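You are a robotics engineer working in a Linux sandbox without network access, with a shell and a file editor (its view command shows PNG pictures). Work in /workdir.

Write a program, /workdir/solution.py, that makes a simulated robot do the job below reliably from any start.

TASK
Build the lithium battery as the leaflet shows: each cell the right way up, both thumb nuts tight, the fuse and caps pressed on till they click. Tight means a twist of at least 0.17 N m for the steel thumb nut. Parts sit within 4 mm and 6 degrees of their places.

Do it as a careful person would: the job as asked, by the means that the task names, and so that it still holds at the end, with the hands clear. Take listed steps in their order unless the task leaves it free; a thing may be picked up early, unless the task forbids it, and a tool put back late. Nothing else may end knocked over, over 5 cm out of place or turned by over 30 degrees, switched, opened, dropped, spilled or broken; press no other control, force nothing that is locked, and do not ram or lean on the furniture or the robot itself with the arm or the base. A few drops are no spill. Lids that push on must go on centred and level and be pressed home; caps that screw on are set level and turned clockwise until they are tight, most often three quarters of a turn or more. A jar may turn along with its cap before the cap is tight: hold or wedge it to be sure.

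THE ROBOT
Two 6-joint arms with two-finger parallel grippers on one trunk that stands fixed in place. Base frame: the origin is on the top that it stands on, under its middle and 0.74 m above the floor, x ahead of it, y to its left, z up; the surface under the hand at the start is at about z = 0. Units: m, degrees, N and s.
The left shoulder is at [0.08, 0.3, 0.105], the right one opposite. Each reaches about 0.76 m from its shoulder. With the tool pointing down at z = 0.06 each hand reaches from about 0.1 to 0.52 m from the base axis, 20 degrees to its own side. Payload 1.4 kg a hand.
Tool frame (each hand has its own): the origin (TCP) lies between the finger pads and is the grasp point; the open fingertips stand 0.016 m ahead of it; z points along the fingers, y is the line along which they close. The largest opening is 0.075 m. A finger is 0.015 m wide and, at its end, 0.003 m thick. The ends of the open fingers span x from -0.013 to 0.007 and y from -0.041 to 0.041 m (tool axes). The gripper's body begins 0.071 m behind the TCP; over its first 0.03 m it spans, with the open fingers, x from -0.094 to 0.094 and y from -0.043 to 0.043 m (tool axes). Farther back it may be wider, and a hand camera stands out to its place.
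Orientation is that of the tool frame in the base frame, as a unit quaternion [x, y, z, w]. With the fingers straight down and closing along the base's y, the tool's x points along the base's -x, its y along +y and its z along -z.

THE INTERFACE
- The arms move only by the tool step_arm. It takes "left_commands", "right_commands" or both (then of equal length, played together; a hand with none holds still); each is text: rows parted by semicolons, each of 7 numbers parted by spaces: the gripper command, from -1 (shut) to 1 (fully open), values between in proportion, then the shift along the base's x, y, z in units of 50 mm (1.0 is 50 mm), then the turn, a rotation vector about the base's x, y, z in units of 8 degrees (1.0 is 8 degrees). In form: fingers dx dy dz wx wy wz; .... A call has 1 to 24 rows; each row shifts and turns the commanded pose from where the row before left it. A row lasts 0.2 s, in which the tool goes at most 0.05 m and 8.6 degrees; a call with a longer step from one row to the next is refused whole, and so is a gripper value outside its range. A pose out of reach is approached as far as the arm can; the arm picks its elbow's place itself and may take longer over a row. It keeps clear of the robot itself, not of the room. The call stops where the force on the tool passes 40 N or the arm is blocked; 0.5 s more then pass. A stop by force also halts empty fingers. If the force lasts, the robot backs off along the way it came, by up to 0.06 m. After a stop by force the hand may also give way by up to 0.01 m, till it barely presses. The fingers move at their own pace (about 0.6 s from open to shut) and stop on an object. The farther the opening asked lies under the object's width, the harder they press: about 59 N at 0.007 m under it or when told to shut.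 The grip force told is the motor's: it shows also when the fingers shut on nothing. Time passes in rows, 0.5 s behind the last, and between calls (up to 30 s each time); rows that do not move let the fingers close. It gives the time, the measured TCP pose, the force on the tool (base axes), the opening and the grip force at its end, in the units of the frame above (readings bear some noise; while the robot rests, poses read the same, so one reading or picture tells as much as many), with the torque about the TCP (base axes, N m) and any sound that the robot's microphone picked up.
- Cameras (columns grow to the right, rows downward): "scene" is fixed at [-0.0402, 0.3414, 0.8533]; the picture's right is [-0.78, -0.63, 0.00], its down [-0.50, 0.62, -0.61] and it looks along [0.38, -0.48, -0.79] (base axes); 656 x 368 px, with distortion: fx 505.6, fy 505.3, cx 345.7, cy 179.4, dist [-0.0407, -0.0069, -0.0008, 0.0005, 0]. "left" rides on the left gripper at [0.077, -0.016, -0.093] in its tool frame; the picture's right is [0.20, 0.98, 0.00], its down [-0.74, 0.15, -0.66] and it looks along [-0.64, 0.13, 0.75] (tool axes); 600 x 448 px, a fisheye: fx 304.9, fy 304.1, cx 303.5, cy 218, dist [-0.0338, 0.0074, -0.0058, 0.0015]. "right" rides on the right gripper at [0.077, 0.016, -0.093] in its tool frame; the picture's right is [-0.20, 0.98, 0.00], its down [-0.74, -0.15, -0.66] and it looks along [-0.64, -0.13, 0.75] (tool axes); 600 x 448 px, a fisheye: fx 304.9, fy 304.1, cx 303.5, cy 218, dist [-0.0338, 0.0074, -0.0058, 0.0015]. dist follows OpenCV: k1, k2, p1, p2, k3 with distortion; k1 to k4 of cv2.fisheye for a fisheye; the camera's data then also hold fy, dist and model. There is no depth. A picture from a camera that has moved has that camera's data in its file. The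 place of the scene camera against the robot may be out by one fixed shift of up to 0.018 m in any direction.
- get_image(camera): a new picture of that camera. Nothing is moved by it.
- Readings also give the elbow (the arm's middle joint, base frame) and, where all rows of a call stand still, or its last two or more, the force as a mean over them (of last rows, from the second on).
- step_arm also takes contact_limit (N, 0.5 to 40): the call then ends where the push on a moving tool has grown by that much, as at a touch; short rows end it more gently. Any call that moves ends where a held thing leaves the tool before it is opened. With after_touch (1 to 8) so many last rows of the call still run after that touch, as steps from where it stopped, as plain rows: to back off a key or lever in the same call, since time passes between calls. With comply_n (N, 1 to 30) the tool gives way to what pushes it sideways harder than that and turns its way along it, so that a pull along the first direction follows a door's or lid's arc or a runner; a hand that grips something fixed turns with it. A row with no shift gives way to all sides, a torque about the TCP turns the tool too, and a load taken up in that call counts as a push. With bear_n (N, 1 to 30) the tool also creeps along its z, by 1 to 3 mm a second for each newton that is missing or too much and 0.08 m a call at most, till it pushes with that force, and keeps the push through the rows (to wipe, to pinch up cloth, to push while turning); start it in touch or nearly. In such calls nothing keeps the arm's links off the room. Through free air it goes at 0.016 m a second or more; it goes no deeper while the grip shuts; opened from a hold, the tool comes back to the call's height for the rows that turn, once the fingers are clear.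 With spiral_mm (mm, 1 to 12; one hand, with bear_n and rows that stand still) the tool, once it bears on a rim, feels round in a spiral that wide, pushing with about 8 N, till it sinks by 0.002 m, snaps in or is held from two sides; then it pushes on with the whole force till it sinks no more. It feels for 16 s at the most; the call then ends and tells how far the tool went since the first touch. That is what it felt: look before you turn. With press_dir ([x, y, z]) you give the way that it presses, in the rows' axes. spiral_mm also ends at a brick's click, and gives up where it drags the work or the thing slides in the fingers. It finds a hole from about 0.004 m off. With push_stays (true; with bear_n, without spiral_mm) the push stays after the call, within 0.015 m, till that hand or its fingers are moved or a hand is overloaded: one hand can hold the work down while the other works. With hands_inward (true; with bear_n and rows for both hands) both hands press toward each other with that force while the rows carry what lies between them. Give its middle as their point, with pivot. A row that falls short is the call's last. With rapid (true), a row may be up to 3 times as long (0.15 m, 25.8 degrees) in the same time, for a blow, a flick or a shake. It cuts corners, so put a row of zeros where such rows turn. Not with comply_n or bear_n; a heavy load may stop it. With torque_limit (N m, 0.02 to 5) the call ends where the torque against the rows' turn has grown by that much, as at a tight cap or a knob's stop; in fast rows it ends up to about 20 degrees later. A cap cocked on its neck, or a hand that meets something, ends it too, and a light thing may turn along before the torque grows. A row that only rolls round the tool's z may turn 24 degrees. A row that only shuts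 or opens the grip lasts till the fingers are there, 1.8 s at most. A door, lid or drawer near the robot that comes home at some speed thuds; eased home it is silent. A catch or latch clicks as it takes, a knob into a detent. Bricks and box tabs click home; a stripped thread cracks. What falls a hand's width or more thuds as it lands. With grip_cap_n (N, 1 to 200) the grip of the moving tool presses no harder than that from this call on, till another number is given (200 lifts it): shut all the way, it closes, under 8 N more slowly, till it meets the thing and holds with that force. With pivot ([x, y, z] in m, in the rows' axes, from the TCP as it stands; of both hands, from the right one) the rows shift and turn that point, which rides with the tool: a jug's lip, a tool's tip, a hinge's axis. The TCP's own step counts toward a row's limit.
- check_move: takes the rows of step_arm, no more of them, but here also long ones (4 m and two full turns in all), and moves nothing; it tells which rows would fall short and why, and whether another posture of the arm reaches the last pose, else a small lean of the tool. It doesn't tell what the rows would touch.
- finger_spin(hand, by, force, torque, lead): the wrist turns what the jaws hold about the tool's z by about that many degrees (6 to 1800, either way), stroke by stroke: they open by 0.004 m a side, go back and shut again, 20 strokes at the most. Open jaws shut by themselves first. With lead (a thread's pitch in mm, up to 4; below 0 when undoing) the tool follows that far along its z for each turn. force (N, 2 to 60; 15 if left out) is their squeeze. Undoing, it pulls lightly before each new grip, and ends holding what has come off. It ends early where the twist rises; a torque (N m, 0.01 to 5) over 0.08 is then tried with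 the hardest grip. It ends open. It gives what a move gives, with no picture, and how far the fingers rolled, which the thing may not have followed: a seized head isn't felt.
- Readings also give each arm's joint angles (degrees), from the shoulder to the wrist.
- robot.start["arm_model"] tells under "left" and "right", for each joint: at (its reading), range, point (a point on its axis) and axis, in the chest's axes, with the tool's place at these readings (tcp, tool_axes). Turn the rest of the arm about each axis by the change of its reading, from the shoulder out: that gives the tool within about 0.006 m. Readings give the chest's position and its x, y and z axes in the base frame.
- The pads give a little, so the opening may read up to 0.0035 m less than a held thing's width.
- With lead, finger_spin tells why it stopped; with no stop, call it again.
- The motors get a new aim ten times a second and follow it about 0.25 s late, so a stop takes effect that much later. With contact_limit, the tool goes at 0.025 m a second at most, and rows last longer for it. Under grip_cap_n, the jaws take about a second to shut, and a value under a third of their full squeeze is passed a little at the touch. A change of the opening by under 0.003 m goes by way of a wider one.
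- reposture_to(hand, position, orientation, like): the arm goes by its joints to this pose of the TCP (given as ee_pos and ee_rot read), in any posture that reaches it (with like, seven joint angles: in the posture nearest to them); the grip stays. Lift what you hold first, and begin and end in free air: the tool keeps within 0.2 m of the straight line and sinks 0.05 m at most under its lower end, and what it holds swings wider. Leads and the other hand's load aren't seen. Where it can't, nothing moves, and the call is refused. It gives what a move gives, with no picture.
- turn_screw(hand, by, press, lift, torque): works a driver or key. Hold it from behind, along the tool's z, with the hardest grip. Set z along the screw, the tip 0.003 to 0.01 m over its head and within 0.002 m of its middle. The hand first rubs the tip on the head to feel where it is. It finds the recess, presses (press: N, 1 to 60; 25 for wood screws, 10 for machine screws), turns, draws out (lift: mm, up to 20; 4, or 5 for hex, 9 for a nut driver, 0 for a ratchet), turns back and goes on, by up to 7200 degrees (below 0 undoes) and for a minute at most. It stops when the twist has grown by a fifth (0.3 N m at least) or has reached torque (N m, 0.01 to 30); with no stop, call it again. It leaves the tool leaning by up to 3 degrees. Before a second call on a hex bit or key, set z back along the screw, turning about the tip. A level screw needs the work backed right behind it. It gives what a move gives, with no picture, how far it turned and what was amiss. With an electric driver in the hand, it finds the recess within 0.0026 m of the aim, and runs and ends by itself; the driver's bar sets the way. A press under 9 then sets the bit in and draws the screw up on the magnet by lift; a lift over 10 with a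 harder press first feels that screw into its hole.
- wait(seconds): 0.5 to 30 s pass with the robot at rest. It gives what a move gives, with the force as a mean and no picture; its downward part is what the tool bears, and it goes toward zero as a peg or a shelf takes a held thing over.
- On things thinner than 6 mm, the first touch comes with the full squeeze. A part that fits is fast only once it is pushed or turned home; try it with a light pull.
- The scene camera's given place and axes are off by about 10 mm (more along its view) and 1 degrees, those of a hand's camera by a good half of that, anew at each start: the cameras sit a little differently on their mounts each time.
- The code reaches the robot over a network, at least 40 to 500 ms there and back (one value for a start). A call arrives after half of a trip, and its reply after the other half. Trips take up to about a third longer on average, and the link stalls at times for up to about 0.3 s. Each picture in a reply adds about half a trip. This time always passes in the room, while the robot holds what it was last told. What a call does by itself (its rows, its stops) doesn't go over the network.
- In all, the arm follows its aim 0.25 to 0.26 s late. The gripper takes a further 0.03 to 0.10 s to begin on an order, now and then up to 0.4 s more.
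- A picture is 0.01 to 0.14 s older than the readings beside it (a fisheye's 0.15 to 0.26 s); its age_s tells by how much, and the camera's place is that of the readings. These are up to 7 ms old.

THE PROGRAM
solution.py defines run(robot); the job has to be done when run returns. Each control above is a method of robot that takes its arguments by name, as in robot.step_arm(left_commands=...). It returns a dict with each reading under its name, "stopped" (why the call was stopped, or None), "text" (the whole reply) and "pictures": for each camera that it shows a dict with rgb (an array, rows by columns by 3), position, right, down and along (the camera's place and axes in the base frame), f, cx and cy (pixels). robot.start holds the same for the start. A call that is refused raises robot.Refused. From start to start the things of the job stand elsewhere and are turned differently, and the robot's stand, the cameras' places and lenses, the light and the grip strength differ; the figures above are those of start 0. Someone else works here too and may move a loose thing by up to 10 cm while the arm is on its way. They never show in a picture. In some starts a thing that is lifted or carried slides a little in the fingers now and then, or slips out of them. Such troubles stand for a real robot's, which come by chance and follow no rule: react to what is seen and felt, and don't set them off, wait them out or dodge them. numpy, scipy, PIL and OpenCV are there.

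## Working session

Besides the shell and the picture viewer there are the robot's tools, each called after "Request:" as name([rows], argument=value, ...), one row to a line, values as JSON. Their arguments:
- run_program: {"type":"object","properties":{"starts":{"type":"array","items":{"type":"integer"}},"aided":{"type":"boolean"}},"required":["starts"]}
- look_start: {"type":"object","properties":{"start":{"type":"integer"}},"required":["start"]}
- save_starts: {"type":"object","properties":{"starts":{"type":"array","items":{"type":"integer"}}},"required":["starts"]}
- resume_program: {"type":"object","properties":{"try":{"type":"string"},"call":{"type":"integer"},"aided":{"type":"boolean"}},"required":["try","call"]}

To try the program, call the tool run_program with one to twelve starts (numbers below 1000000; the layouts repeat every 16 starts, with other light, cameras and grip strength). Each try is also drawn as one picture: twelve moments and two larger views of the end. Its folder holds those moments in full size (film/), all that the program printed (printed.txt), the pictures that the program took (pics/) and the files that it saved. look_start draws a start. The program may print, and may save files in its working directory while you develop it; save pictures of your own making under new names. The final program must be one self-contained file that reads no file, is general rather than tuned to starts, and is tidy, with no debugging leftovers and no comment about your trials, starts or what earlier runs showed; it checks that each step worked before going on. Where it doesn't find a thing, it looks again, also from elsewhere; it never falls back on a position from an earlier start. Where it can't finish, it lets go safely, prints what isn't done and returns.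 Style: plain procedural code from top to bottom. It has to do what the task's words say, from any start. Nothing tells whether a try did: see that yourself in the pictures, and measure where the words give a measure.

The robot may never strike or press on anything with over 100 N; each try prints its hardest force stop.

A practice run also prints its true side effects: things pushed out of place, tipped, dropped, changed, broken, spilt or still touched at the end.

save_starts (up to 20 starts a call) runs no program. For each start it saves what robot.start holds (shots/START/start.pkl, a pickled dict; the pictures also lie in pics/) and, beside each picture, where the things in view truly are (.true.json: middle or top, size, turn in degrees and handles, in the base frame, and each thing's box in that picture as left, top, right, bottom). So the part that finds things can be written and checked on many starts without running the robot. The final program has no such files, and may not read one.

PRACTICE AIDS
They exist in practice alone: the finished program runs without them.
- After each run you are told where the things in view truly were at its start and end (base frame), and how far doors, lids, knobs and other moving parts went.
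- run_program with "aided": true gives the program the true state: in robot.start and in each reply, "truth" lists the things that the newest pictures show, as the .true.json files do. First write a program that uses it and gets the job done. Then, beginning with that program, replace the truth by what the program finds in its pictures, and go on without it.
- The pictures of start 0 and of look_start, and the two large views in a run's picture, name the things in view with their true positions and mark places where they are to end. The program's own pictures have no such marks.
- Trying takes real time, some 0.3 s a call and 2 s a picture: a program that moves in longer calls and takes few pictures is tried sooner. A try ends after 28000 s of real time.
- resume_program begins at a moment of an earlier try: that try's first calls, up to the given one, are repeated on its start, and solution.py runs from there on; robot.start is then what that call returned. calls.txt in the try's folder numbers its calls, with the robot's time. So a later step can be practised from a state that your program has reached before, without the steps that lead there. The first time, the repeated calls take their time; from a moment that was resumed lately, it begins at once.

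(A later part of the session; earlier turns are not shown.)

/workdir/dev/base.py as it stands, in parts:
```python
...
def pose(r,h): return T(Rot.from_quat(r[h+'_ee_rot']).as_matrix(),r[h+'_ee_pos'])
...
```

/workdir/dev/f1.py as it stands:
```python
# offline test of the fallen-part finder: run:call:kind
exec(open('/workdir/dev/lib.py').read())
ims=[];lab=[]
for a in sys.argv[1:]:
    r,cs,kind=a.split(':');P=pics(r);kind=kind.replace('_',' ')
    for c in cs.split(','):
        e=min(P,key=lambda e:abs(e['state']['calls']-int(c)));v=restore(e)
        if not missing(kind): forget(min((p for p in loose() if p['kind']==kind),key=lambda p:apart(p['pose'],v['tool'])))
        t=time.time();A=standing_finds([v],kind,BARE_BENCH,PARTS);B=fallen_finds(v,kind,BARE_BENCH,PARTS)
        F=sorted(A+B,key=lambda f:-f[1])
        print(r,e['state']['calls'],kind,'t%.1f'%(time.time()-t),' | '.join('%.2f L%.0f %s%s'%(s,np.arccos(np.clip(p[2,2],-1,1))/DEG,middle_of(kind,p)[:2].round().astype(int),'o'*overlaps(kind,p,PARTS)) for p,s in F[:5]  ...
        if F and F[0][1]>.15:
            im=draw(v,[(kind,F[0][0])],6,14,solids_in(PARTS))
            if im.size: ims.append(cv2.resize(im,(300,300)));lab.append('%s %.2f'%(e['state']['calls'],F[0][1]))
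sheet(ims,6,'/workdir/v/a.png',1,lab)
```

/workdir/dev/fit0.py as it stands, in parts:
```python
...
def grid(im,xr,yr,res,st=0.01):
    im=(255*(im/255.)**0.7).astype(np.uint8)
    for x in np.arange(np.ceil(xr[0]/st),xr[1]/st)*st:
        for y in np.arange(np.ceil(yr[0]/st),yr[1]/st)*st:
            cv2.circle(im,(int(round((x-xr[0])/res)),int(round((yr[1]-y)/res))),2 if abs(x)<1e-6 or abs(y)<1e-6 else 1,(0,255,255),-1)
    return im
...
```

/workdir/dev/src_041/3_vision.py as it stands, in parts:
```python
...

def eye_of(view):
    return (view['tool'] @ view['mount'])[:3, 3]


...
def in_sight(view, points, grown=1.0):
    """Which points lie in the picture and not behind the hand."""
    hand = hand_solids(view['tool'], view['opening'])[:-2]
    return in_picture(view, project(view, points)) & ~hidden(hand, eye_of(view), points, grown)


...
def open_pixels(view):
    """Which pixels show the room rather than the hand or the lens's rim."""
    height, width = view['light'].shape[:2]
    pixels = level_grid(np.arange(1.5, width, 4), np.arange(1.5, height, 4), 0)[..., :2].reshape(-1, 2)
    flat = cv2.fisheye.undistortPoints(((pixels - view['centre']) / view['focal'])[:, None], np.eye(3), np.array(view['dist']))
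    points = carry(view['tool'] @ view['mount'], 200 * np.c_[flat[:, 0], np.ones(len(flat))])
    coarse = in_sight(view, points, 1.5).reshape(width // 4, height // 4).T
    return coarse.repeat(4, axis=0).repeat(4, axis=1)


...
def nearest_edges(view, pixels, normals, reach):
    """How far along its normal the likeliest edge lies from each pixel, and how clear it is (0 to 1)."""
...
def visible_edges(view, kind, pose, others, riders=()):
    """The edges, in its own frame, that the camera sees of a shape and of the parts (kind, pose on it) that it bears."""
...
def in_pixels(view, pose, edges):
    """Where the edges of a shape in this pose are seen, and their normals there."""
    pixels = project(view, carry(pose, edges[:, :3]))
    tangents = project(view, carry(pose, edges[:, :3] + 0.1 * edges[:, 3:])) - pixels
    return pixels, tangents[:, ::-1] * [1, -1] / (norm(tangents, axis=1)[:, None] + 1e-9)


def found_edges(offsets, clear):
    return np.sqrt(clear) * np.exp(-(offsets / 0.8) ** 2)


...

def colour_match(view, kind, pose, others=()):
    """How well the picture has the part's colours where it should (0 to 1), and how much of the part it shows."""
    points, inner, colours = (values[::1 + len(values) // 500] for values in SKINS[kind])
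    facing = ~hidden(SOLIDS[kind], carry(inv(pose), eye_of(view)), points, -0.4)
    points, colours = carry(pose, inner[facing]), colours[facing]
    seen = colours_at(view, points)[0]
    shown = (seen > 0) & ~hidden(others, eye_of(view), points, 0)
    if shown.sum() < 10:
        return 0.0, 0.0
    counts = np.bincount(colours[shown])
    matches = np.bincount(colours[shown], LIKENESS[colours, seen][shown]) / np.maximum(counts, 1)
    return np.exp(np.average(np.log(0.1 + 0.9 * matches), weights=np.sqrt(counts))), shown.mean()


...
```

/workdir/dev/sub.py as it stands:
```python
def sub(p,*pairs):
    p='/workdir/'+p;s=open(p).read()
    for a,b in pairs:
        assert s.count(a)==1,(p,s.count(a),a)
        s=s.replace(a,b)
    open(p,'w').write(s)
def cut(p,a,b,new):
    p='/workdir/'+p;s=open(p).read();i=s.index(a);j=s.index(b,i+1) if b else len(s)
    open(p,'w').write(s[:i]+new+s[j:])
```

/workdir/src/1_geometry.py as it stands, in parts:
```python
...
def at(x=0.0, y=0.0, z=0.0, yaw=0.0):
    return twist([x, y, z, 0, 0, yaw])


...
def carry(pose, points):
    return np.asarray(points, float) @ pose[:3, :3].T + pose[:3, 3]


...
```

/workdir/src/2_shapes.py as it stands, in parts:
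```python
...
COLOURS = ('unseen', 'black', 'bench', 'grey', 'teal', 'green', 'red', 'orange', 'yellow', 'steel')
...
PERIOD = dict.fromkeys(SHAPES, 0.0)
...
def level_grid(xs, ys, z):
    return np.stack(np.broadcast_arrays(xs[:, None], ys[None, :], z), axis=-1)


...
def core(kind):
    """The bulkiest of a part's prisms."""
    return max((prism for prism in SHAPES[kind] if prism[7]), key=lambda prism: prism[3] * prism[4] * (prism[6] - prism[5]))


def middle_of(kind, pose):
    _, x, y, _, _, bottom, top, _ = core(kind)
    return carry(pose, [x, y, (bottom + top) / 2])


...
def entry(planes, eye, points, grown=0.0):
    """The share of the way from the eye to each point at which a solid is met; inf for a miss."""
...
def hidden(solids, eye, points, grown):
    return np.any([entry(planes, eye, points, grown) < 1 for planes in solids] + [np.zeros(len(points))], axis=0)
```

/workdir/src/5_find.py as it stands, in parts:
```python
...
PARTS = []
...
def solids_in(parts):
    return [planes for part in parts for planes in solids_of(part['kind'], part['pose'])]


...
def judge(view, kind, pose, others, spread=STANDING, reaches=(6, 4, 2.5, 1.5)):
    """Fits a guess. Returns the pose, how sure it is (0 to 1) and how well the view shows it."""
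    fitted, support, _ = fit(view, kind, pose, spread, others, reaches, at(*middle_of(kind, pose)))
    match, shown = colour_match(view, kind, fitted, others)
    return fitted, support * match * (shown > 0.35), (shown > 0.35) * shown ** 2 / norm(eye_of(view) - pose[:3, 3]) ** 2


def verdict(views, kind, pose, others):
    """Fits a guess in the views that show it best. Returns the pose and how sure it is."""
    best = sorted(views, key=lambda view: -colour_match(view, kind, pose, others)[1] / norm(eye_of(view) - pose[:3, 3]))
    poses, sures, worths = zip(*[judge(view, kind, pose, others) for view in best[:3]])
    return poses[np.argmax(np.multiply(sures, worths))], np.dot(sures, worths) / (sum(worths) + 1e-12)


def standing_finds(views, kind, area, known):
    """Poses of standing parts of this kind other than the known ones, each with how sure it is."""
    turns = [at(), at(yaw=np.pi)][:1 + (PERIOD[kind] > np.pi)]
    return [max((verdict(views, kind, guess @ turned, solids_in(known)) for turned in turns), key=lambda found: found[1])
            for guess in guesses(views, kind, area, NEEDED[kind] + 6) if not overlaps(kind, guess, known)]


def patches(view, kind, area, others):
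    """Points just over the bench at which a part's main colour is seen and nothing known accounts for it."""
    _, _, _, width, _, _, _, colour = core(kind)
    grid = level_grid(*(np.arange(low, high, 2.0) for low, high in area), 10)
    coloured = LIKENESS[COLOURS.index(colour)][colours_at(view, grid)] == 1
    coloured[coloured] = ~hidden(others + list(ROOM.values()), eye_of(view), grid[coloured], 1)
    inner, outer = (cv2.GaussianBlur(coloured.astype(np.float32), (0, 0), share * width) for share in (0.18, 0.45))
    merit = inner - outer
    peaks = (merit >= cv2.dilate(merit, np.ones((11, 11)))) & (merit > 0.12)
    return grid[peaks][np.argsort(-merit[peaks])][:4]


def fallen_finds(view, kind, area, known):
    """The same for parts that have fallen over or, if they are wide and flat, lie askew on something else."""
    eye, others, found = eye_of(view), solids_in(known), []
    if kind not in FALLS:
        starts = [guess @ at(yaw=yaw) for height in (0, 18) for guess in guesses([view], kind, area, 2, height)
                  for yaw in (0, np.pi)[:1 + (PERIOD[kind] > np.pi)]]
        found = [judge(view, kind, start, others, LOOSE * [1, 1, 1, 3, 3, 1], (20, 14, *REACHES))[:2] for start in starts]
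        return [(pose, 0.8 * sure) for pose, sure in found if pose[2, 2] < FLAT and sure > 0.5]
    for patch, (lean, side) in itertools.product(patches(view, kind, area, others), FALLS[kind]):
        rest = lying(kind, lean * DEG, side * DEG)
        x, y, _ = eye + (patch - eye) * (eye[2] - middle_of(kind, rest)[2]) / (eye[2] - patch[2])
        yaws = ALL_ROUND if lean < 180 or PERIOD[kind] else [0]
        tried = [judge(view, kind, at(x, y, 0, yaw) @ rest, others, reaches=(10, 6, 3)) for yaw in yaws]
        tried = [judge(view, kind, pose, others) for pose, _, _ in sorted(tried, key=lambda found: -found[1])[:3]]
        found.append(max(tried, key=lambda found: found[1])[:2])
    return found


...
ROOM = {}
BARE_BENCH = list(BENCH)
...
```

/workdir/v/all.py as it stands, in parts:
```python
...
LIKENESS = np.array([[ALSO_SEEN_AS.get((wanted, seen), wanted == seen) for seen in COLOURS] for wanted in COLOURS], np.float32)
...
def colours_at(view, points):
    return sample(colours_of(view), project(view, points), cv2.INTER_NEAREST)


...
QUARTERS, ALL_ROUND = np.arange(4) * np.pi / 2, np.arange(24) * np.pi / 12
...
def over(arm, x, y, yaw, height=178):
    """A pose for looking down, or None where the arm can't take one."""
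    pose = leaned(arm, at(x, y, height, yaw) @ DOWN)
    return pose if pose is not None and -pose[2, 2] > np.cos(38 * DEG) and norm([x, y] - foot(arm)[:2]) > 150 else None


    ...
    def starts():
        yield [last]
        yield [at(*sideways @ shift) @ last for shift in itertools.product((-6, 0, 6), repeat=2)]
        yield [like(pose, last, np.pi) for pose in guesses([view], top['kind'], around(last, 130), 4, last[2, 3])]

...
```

View /workdir/v/a.png

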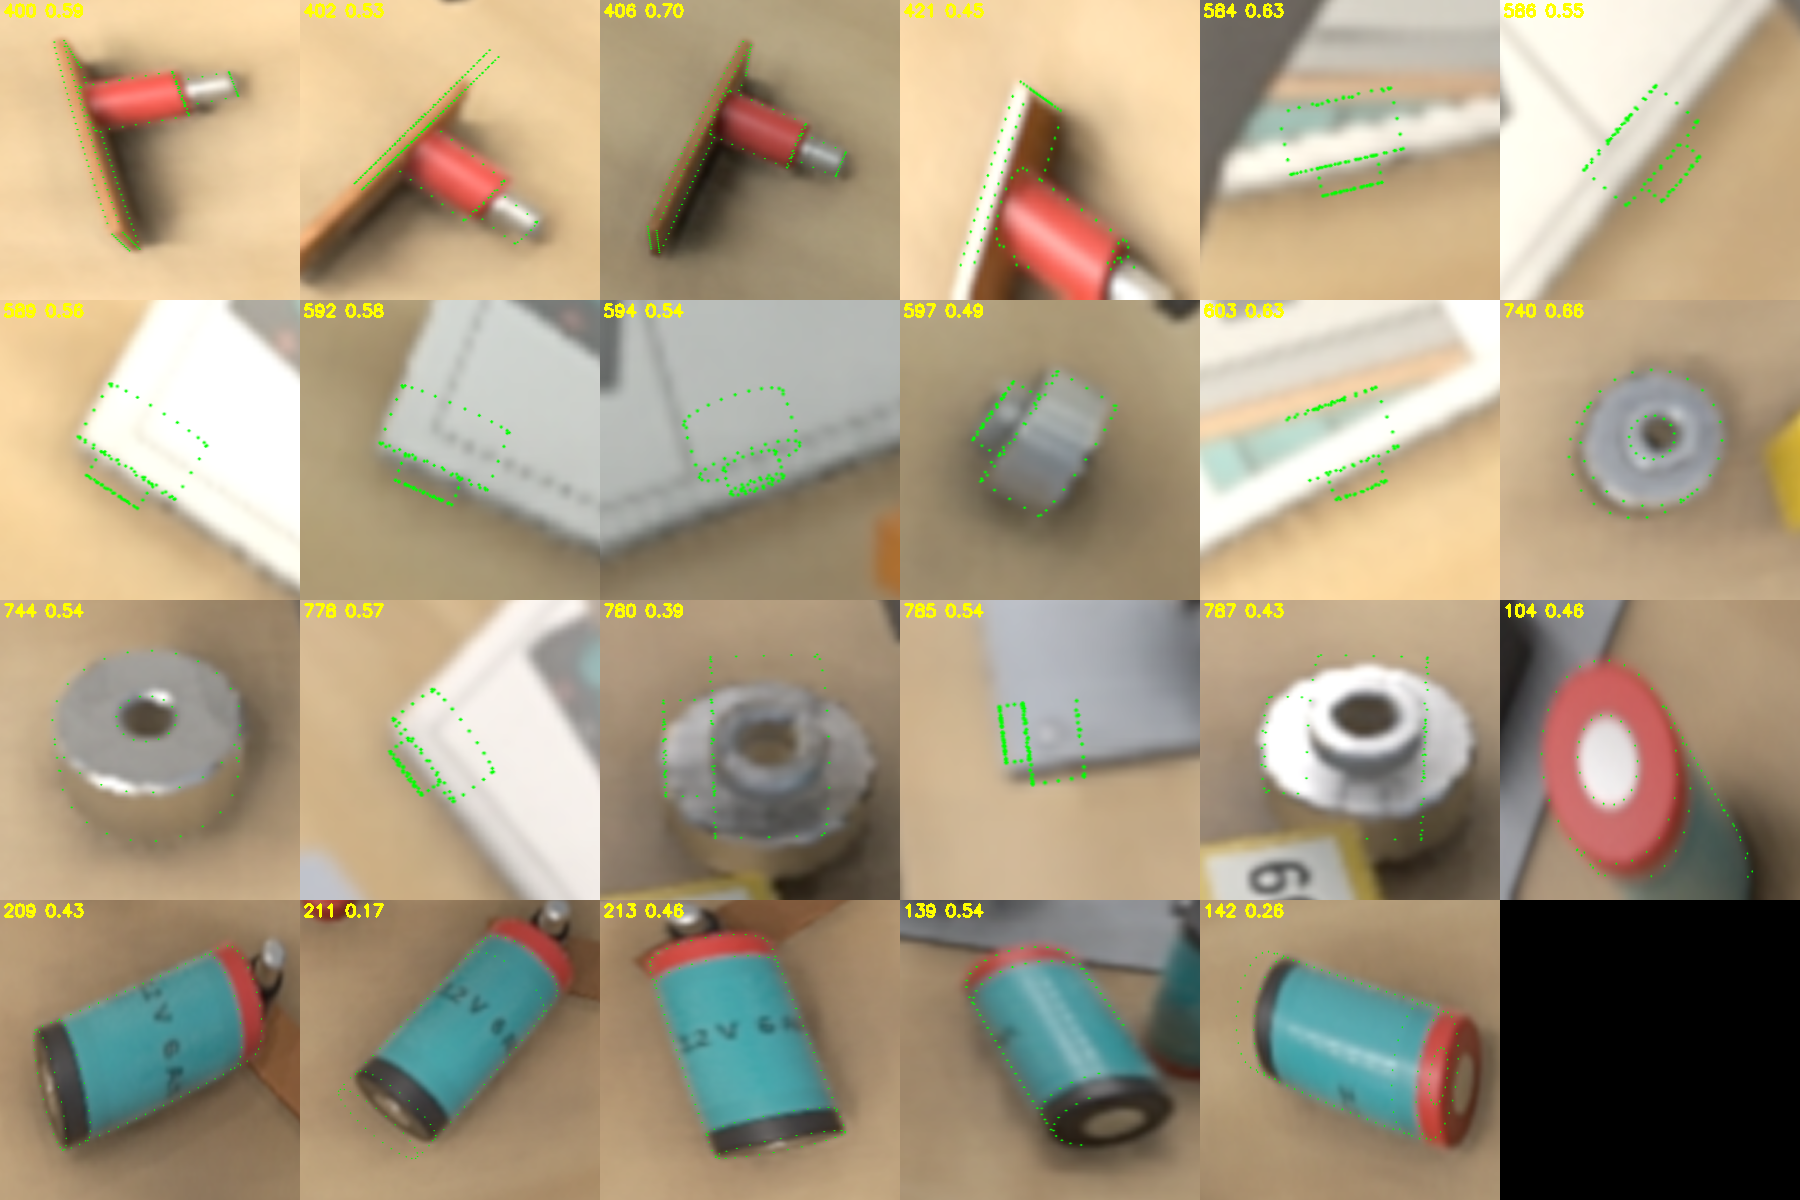

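```bash
cd /workdir; export OMP_NUM_THREADS=1; cat > /tmp/e3.py <<'EOF'
exec(open('/workdir/dev/sub.py').read())
sub('src/3_vision.py',
('''    pixels = level_grid(np.arange(1.5, width, 4), np.arange(1.5, height, 4), 0)[..., :2].reshape(-1, 2)
    flat = cv2.fisheye.undistortPoints(((pixels - view['centre']) / view['focal'])[:, None], np.eye(3), np.array(view['dist']))
    points = carry(view['tool'] @ view['mount'], 200 * np.c_[flat[:, 0], np.ones(len(flat))])
    coarse = in_sight(view, points, 1.5).reshape(width // 4, height // 4).T
''','''    pixels = level_grid(np.arange(1.5, width, 4), np.arange(1.5, height, 4), 0)[..., :2].reshape(-1, 2)
    coarse = in_sight(view, points_at(view, pixels, 200), 1.5).reshape(width // 4, height // 4).T
'''),
('''def eye_of(view):
''','''def points_at(view, pixels, depth):
    """The points, at this depth before the camera, that are seen at these pixels."""
    flat = cv2.fisheye.undistortPoints(((pixels - view['centre']) / view['focal'])[:, None], np.eye(3), np.array(view['dist']))
    return carry(view['tool'] @ view['mount'], depth * np.c_[flat[:, 0], np.ones(len(flat))])


def eye_of(view):
'''),
('''def colour_match(''','''def explained(view, kind, pose, others):
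    """The share of the picture's edges on and about a part that are its own, of those that nothing else accounts for."""
    if 'ridges' not in view:
        ridges = cv2.Canny(np.uint8(250 * np.sqrt(view['light'])), 45, 90, L2gradient=True) * open_pixels(view)
        view['ridges'] = np.argwhere(ridges)[:, ::-1]
    edges = visible_edges(view, kind, pose, others)
    if len(edges) < 10:
        return 0.0
    pixels, normals = in_pixels(view, pose, edges)
    radius = norm(pixels - pixels.mean(axis=0), axis=1).max()
    ridges = view['ridges'][norm(view['ridges'] - pixels.mean(axis=0), axis=1) < 1.5 * radius]
    if len(ridges) < 10:
        return 0.0
    offsets = ridges[~hidden(others, eye_of(view), points_at(view, ridges, 600), 2), None] - pixels
    spacing = 2.5 * view['focal'][0] / norm(eye_of(view) - pose[:3, 3]) + 1
    own = (np.abs((offsets * normals).sum(axis=2)) < 1.3) & (norm(offsets, axis=2) < spacing)
    return own.any(axis=1).sum() / (len(own) + 5)


def colour_match('''))
sub('src/5_find.py',
("""        yaws = ALL_ROUND if lean < 180 or PERIOD[kind] else [0]
        tried = [judge(view, kind, at(x, y, 0, yaw) @ rest, others, reaches=(10, 6, 3)) for yaw in yaws]
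        tried = [judge(view, kind, pose, others) for pose, _, _ in sorted(tried, key=lambda found: -found[1])[:3]]
        found.append(max(tried, key=lambda found: found[1])[:2])
""","""        starts = [at(x, y, 0, yaw) @ rest for yaw in ALL_ROUND[:None if lean < 180 or PERIOD[kind] else 1]]
        starts.sort(key=lambda start: -judge(view, kind, start, others, reaches=(10, 6))[1])
        tried = [judge(view, kind, at(*np.multiply(shift, core(kind)[3] / 5)) @ start, others)[0]
                 for start in starts[:3] for shift in itertools.product((-1, 0, 1), repeat=2)]
        found.append(max(((pose, credit(view, kind, pose, others)) for pose in tried), key=lambda entry: entry[1]))
"""),
('''def verdict(''','''def credit(view, kind, pose, others):
    """How sure a fitted pose is against other ways of lying, which needs it to leave no edges over."""
    return np.sqrt(judge(view, kind, pose, others, reaches=(1.5,))[1] * explained(view, kind, pose, others))


def verdict('''))
sub('dev/f1.py',("A=standing_finds([v],kind,BARE_BENCH,PARTS);","O=solids_in(PARTS);A=[(p,credit(v,kind,p,O)) for p,s in standing_finds([v],kind,BARE_BENCH,PARTS)];"),
("'%.2f L%.0f %s%s'%(s,","'%.2f e%.2f L%.0f %s%s'%(s,explained(v,kind,p,O),"),("F[:5]","F[:4]"))
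EOF
python3 /tmp/e3.py; python3 dev/f1.py 041_start79:400,402,406,421:red_link 041_start79:584,586,589,592,594,597,603:nut 041_start85:740,744,778,780,785,787,789:nut 041_start83:104:plus_cell 039_start67:209,211,213:plus_cell 039_start71:139,142:plus_cell
```

```text
041_start79 400 red link t7.9 0.52 e0.48 L100 [ 211 -104] | 0.38 e0.41 L113 [ 209 -105] | 0.35 e0.38 L100 [ 211 -104] | 0.23 e0.28 L138 [ 205 -112]
041_start79 402 red link t7.6 0.49 e0.48 L100 [ 211 -103] | 0.42 e0.33 L113 [ 209 -103] | 0.32 e0.37 L100 [ 210 -103] | 0.23 e0.28 L138 [ 204 -109]
041_start79 406 red link t8.1 0.70 e0.72 L100 [216 -95] | 0.44 e0.52 L100 [216 -95] | 0.42 e0.48 L113 [214 -96] | 0.24 e0.52 L138 [ 251 -334]
041_start79 421 red link t3.9 0.49 e0.53 L100 [ 210 -103] | 0.32 e0.51 L100 [ 210 -103] | 0.28 e0.46 L0 [ 213 -103] | 0.28 e0.37 L138 [ 212 -111]
041_start79 584 nut t5.4 0.57 e0.59 L44 [ 544 -481] | 0.55 e0.42 L44 [ 541 -200] | 0.55 e0.68 L90 [ 545 -482] | 0.53 e0.61 L90 [412 -38]
041_start79 586 nut t5.2 0.53 e0.50 L44 [ 535 -357] | 0.50 e0.52 L90 [ 545 -334] | 0.49 e0.50 L90 [ 168 -685] | 0.47 e0.55 L44 [ 161 -683]
041_start79 589 nut t5.5 0.52 e0.50 L44 [540 -88] | 0.51 e0.60 L90 [410 -37] | 0.50 e0.59 L44 [407 -40] | 0.48 e0.62 L180 [411 -38]
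041_start79 592 nut t6.0 0.53 e0.62 L90 [413 -38] | 0.48 e0.61 L180 [415 -39] | 0.47 e0.37 L44 [541 -93] | 0.46 e0.54 L90 [546 -92]
041_start79 594 nut t5.6 0.50 e0.63 L90 [ 526 -470] | 0.48 e0.66 L44 [ 523 -468] | 0.47 e0.49 L180 [ 531 -376] | 0.47 e0.50 L180 [ 532 -469]
041_start79 597 nut t5.7 0.61 e0.75 L90 [414 -36] | 0.52 e0.68 L180 [416 -35] | 0.50 e0.65 L44 [415 -36] | 0.47 e0.36 L44 [ 547 -216]
041_start79 603 nut t5.5 0.56 e0.51 L44 [ 149 -698] | 0.52 e0.45 L44 [ 539 -212] | 0.47 e0.48 L90 [ 535 -217] | 0.45 e0.53 L44 [ 467 -690]
041_start85 740 nut t5.6 0.66 e0.66 L0 [ 209 -223] | 0.51 e0.56 L90 [ 529 -431] | 0.51 e0.68 L90 [ 525 -103] | 0.50 e0.53 L44 [ 531 -431]
041_start85 744 nut t5.8 0.67 e0.82 L0 [ 172 -134] | 0.47 e0.58 L90 [362 144] | 0.46 e0.59 L90 [ 171 -134] | 0.45 e0.47 L44 [273 148]
041_start85 778 nut t5.8 0.53 e0.63 L44 [534 -39] | 0.52 e0.65 L90 [539 -36] | 0.47 e0.74 L44 [  73 -218] | 0.46 e0.41 L0 [ 211 -226]
041_start85 780 nut t3.1 0.50 e0.72 L180 [ 212 -226] | 0.37 e0.32 L90 [ 211 -229] | 0.37 e0.41 L44 [  75 -221] | 0.35 e0.43 L44 [ 213 -224]
041_start85 785 nut t6.0 0.56 e0.55 L90 [219 149] | 0.53 e0.59 L44 [219 142] | 0.51 e0.70 L180 [573 124] | 0.50 e0.66 L90 [566 136]
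041_start85 787 nut t3.1 0.66 e0.89 L180 [ 212 -226] | 0.43 e0.44 L44 [ 211 -230] | 0.38 e0.36 L90 [ 211 -230] | 0.36 e0.50 L44 [  76 -225]
041_start85 789 nut t3.2 0.40 e0.41 L44 [ 212 -233] | 0.31 e0.42 L180 [ 213 -222] | 0.31 e0.41 L0 [ 210 -232] | 0.31 e0.32 L44 [  85 -231]
041_start83 104 plus cell t2.2 0.58 e0.66 L90 [518  66] | 0.54 e0.62 L0 [378 186] | 0.13 e0.14 L180 [510  61] | 0.12 e0.15 L90 [380 187]
039_start67 209 plus cell t1.2 0.52 e0.66 L90 [ 161 -116] | 0.12 e0.21 L180 [ 147 -103]
039_start67 211 plus cell t1.3 0.51 e0.59 L90 [ 161 -116] | 0.17 e0.35 L180 [ 149 -101]
039_start67 213 plus cell t1.2 0.51 e0.58 L90 [ 161 -116] | 0.20 e0.39 L180 [ 151 -102]
039_start71 139 plus cell t3.3 0.61 e0.84 L0 [265 -37] | 0.44 e0.35 L90 [322  98] | 0.40 e0.64 L90 [415  19] | 0.23 e0.33 L180 [410   9]
039_start71 142 plus cell t1.3 0.65 e0.68 L90 [415  18] | 0.13 e0.19 L180 [411  12]
```

View /workdir/v/a.png

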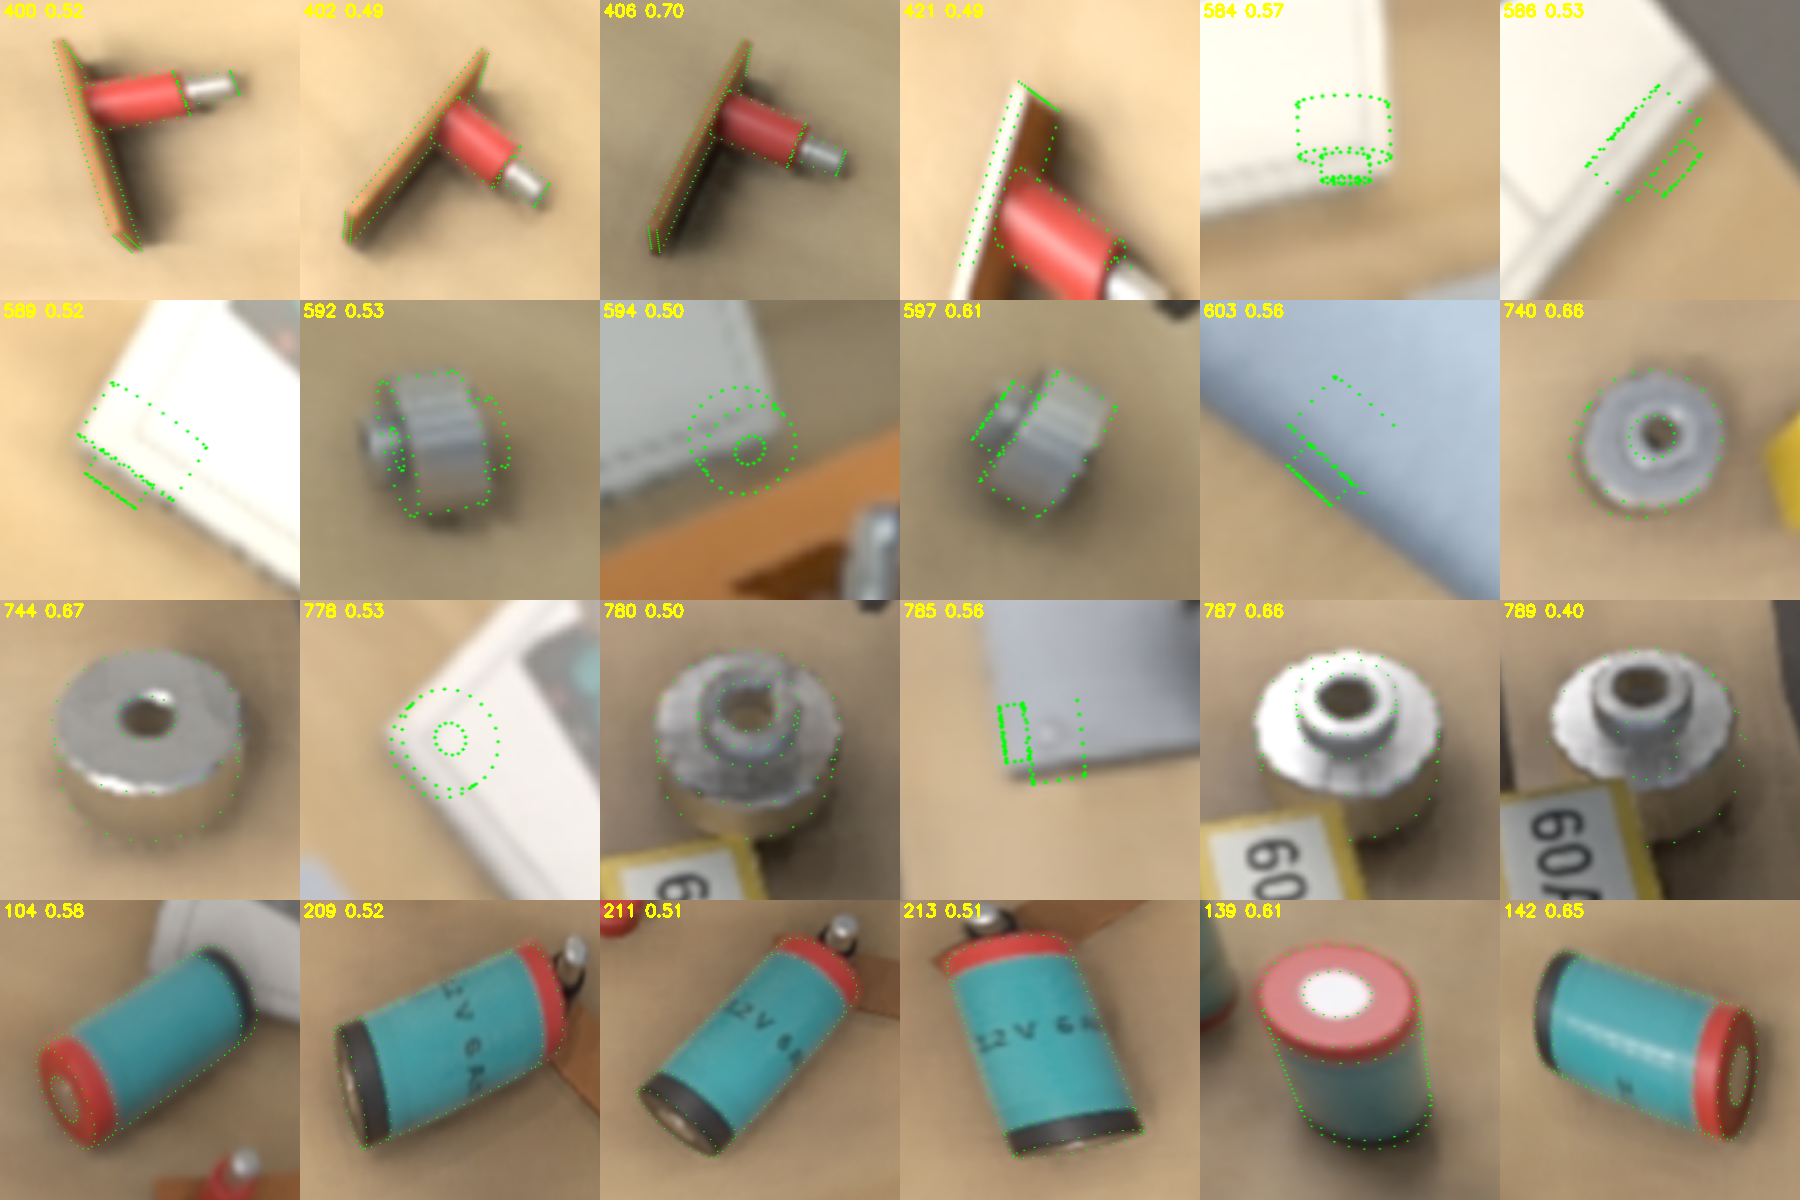

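```bash
cd /workdir; export OMP_NUM_THREADS=1; cat > /tmp/e4.py <<'EOF'
exec(open('/workdir/dev/sub.py').read())
cut('src/3_vision.py','def explained(','def colour_match(','''def agreement(view, kind, pose, others):
    """How well a part's edges and the picture's edges round about account for each other (0 to 1)."""
    if 'ridges' not in view:
        ridges = cv2.Canny(np.uint8(250 * np.sqrt(view['light'])), 45, 90, L2gradient=True) * open_pixels(view)
        view['ridges'] = np.argwhere(ridges)[:, ::-1]
    edges = visible_edges(view, kind, pose, others)
    if len(edges) < 10:
        return 0.0
    pixels, normals = in_pixels(view, pose, edges)
    middle, spacing = pixels.mean(axis=0), 1 + 2.5 * view['focal'][0] / norm(eye_of(view) - pose[:3, 3])
    ridges = view['ridges'][norm(view['ridges'] - middle, axis=1) < 1.5 * norm(pixels - middle, axis=1).max()]
    if len(ridges) < 10:
        return 0.0
    offsets = ridges[~hidden(others, eye_of(view), points_at(view, ridges, 600), 2), None] - pixels
    own = (np.abs((offsets * normals).sum(axis=2)) < 1.3) & (norm(offsets, axis=2) < spacing)
    crowding = (norm(pixels[:, None] - pixels, axis=2) < spacing).sum(axis=1)
    support = np.average(found_edges(*nearest_edges(view, pixels, normals, 1.5)), weights=1 / crowding)
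    return np.sqrt(support * own.any(axis=1).sum() / (len(own) + 5))


''')
sub('src/5_find.py',
("    return np.sqrt(judge(view, kind, pose, others, reaches=(1.5,))[1] * explained(view, kind, pose, others))\n",
 "    match, shown = colour_match(view, kind, pose, others)\n    return agreement(view, kind, pose, others) * np.sqrt(match) * (shown > 0.35)\n"),
("    coloured[coloured] = ~hidden(others + list(ROOM.values()), eye_of(view), grid[coloured], 1)\n",
 "    coloured[coloured] = ~hidden(others, eye_of(view), grid[coloured], 1)\n"),
("""    peaks = (merit >= cv2.dilate(merit, np.ones((11, 11)))) & (merit > 0.12)
""","""    peaks = (merit >= cv2.dilate(merit, np.ones((11, 11)))) & (merit > 0.12)
    peaks[peaks] = ~hidden(ROOM.values(), eye_of(view), grid[peaks], 6)
"""),
("(eye[2] - middle_of(kind, rest)[2])","(eye[2] - 1.3 * middle_of(kind, rest)[2])"),
("core(kind)[3] / 5)) @ start","core(kind)[3] / 4.5)) @ start"))
sub('dev/f1.py',("'%.2f e%.2f L%.0f %s%s'%(s,explained(v,kind,p,O),","'%.2f L%.0f %s%s'%(s,"))
EOF
python3 /tmp/e4.py; python3 dev/f1.py 041_start79:400,402,406,421:red_link 041_start79:584,586,589,592,594,597,603:nut 041_start85:740,744,778,780,785,787,789:nut 041_start83:104:plus_cell 039_start67:209,211,213:plus_cell 039_start71:139,142:plus_cell
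```

```text
041_start79 400 red link t8.1 0.51 L100 [ 211 -105] | 0.37 L100 [ 207 -105] | 0.37 L112 [ 209 -106] | 0.23 L138 [ 203 -113]
041_start79 402 red link t7.4 0.49 L100 [ 211 -103] | 0.38 L113 [ 204 -105] | 0.34 L100 [ 206 -104] | 0.24 L138 [ 204 -113]
041_start79 406 red link t7.4 0.71 L100 [216 -95] | 0.47 L100 [211 -96] | 0.43 L113 [214 -96] | 0.25 L138 [ 208 -101]
041_start79 421 red link t3.6 0.47 L100 [ 210 -103] | 0.31 L100 [ 210 -104] | 0.28 L0 [ 213 -103] | 0.27 L0 [ 210 -103]
041_start79 584 nut t5.0 0.55 L90 [412 -38] | 0.54 L44 [ 541 -200] | 0.49 L180 [415 -37] | 0.46 L44 [408 -35]
041_start79 586 nut t4.8 0.56 L180 [411 -40] | 0.53 L90 [408 -41] | 0.53 L44 [ 117 -681] | 0.50 L90 [ 160 -689]
041_start79 589 nut t5.1 0.52 L90 [410 -37] | 0.51 L90 [550 -82] | 0.48 L44 [540 -88] | 0.48 L180 [411 -38]
041_start79 592 nut t5.0 0.60 L90 [413 -38] | 0.49 L90 [551 -86] | 0.47 L180 [414 -39] | 0.43 L44 [413 -38]
041_start79 594 nut t4.8 0.44 L90 [542 -91] | 0.44 L180 [ 530 -655] | 0.43 L44 [ 496 -667] | 0.43 L44 [544 -92]
041_start79 597 nut t3.7 0.60 L90 [414 -36] | 0.51 L180 [418 -34] | 0.49 L44 [415 -36] | 0.41 L0 [412 -35]
041_start79 603 nut t1.4 0.51 L44 [ 540 -210] | 0.45 L90 [ 540 -213] | 0.41 L180 [ 541 -210] | 0.39 L0 [ 532 -487]
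041_start85 740 nut t2.6 0.76 L180 [ 209 -225] | 0.66 L0 [ 209 -223] | 0.59 L44 [ 211 -227] | 0.51 L90 [ 209 -223]
041_start85 744 nut t5.1 0.68 L0 [ 172 -134] | 0.47 L180 [ 176 -135] | 0.44 L44 [ 458 -560] | 0.43 L90 [ 171 -134]
041_start85 778 nut t5.1 0.66 L180 [ 211 -226] | 0.51 L44 [527 -42] | 0.50 L44 [ 213 -225] | 0.49 L90 [ 211 -225]
041_start85 780 nut t2.7 0.49 L180 [ 212 -227] | 0.37 L44 [  80 -232] | 0.36 L90 [ 213 -225] | 0.33 L44 [ 213 -226]
041_start85 785 nut t5.1 0.70 L180 [ 211 -225] | 0.50 L44 [ 212 -223] | 0.49 L180 [573 124] | 0.48 L44 [  74 -218]
041_start85 787 nut t2.6 0.64 L180 [ 212 -227] | 0.42 L44 [ 211 -230] | 0.37 L0 [ 212 -229] | 0.37 L90 [ 211 -230]
041_start85 789 nut t2.7 0.55 L180 [ 212 -226] | 0.39 L44 [ 211 -233] | 0.35 L90 [ 211 -232] | 0.34 L0 [ 210 -232]
041_start83 104 plus cell t1.9 0.60 L90 [518  66] | 0.54 L0 [378 186] | 0.12 L90 [380 187] | 0.11 L180 [506  70]
039_start67 209 plus cell t1.0 0.50 L90 [ 161 -116]
039_start67 211 plus cell t1.1 0.51 L90 [ 161 -116] | 0.13 L180 [148 -99]
039_start67 213 plus cell t1.0 0.50 L90 [ 161 -116] | 0.15 L179 [ 151 -102]
039_start71 139 plus cell t2.8 0.66 L90 [415  19] | 0.62 L0 [265 -37] | 0.44 L90 [322  98] | 0.24 L180 [410   7]
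039_start71 142 plus cell t1.1 0.64 L90 [415  18] | 0.14 L180 [398  16]
```

```bash
cd /workdir; export OMP_NUM_THREADS=1; cat > /tmp/e5.py <<'EOF'
exec(open('/workdir/dev/sub.py').read())
cut('src/5_find.py','def patches(','def fallen_finds(','''def patches(view, kind, area, others):
    """Points just over the bench at which a small patch of a part's main colour is seen that nothing known accounts for."""
    _, _, _, width, _, _, _, colour = core(kind)
    grid = level_grid(*(np.arange(low - 60, high + 60, 2.0) for low, high in area), 10)
    coloured = LIKENESS[COLOURS.index(colour)][colours_at(view, grid)] == 1
    coloured[coloured] = ~hidden(others, eye_of(view), grid[coloured], 1)
    _, labels, sizes, _ = cv2.connectedComponentsWithStats(cv2.morphologyEx(np.uint8(coloured), cv2.MORPH_OPEN, np.ones((2, 2))))
    small = np.float32((labels > 0) & (sizes[labels, 2:4].max(axis=2) < 2.5 * width))
    merit = cv2.GaussianBlur(small, (0, 0), 0.18 * width) - cv2.GaussianBlur(small, (0, 0), 0.45 * width)
    peaks = ((merit >= cv2.dilate(merit, np.ones((11, 11)))) & (merit > 0.12))[30:-30, 30:-30]
    return grid[30:-30, 30:-30][peaks][np.argsort(-merit[30:-30, 30:-30][peaks])][:3]


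''')
EOF
python3 /tmp/e5.py; python3 dev/f1.py 041_start79:400,402:red_link 041_start79:584,586,589,592,594,597,603,605,607,610,612,614,617:nut 041_start85:740,744,778,780,785,787,789:nut 041_start83:104:plus_cell 039_start67:209:plus_cell 039_start71:139,142:plus_cell
```

```text
041_start79 400 red link t7.2 0.51 L100 [ 213 -104] | 0.35 L113 [ 212 -105] | 0.34 L100 [ 211 -104] | 0.23 L138 [ 204 -113]
041_start79 402 red link t7.0 0.49 L100 [ 211 -103] | 0.37 L113 [ 208 -103] | 0.33 L100 [ 210 -103] | 0.23 L138 [ 205 -109]
041_start79 584 nut t3.8 0.55 L44 [ 549 -128] | 0.54 L90 [412 -38] | 0.47 L44 [412 -38] | 0.47 L180 [415 -36]
041_start79 586 nut t3.6 0.52 L180 [412 -42] | 0.47 L90 [411 -39] | 0.45 L44 [409 -39] | 0.42 L0 [  61 -660]
041_start79 589 nut t3.8 0.52 L90 [410 -37] | 0.48 L180 [411 -38] | 0.48 L44 [407 -40] | 0.40 L0 [408 -37]
041_start79 592 nut t3.7 0.60 L90 [413 -38] | 0.46 L180 [414 -39] | 0.44 L44 [410 -42] | 0.38 L0 [411 -38]
041_start79 594 nut t0.3 0.42 L0 [ 220 -663] | 0.39 L0 [ 304 -656] | 0.37 L0 [ 271 -657] | 0.37 L0 [ 204 -663]
041_start79 597 nut t2.6 0.64 L90 [415 -34] | 0.51 L180 [418 -34] | 0.50 L44 [415 -34] | 0.47 L90 [267 -23]
041_start79 603 nut t0.2 0.39 L0 [ 532 -487] | 0.33 L0 [ 532 -220] | 0.32 L0 [ 532 -257]
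041_start79 605 nut t2.4 0.48 L44 [ 449 -691] | 0.48 L0 [ 532 -440] | 0.47 L44 [ 423 -669] | 0.45 L0 [ 533 -484]
041_start79 607 nut t1.5 0.43 L0 [ 132 -675] | 0.36 L0 [  89 -671] | 0.34 L0 [ 162 -665] | 0.34 L0 [ 532 -209]
041_start79 610 nut t3.9 0.43 L44 [  79 -222] | 0.42 L0 [282  33] | 0.40 L0 [223  33] | 0.38 L90 [ 219 -128]
041_start79 612 nut t3.8 0.60 L44 [ 548 -118] | 0.53 L90 [410 -36] | 0.50 L180 [ 542 -121] | 0.50 L90 [ 549 -118]
041_start79 614 nut t3.6 0.56 L44 [409 -38] | 0.56 L180 [417 -33] | 0.53 L90 [409 -38] | 0.41 L0 [ 534 -645]
041_start79 617 nut t2.6 0.63 L90 [411 -39] | 0.57 L180 [416 -39] | 0.53 L44 [411 -37] | 0.49 L90 [534 -92]
041_start85 740 nut t4.2 0.76 L180 [ 209 -225] | 0.66 L0 [ 209 -223] | 0.53 L44 [ 209 -224] | 0.52 L90 [525 -93]
041_start85 744 nut t2.9 0.68 L0 [ 172 -134] | 0.47 L180 [ 174 -135] | 0.43 L90 [ 171 -134] | 0.40 L0 [ 306 -539]
041_start85 778 nut t2.8 0.66 L180 [ 211 -226] | 0.51 L44 [ 211 -224] | 0.48 L90 [ 211 -226] | 0.46 L44 [  74 -218]
041_start85 780 nut t2.9 0.36 L90 [ 212 -225] | 0.33 L180 [ 213 -224] | 0.32 L44 [  78 -220] | 0.30 L90 [  77 -221]
041_start85 785 nut t2.9 0.70 L180 [ 211 -225] | 0.49 L44 [ 212 -223] | 0.47 L44 [  74 -218] | 0.42 L90 [ 211 -223]
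041_start85 787 nut t2.8 0.64 L180 [ 212 -226] | 0.38 L44 [ 213 -231] | 0.37 L0 [ 212 -229] | 0.36 L90 [ 209 -229]
041_start85 789 nut t2.8 0.39 L44 [ 212 -233] | 0.34 L0 [ 210 -232] | 0.33 L90 [ 211 -232] | 0.30 L180 [ 214 -218]
041_start83 104 plus cell t2.1 0.60 L90 [518  66] | 0.54 L0 [378 186] | 0.14 L180 [499  61] | 0.12 L90 [380 187]
039_start67 209 plus cell t1.1 0.50 L90 [ 161 -116]
039_start71 139 plus cell t3.0 0.66 L90 [415  19] | 0.62 L0 [265 -37] | 0.45 L90 [322  98] | 0.24 L180 [410   8]
039_start71 142 plus cell t1.1 0.64 L90 [415  18] | 0.14 L180 [398  16]
```

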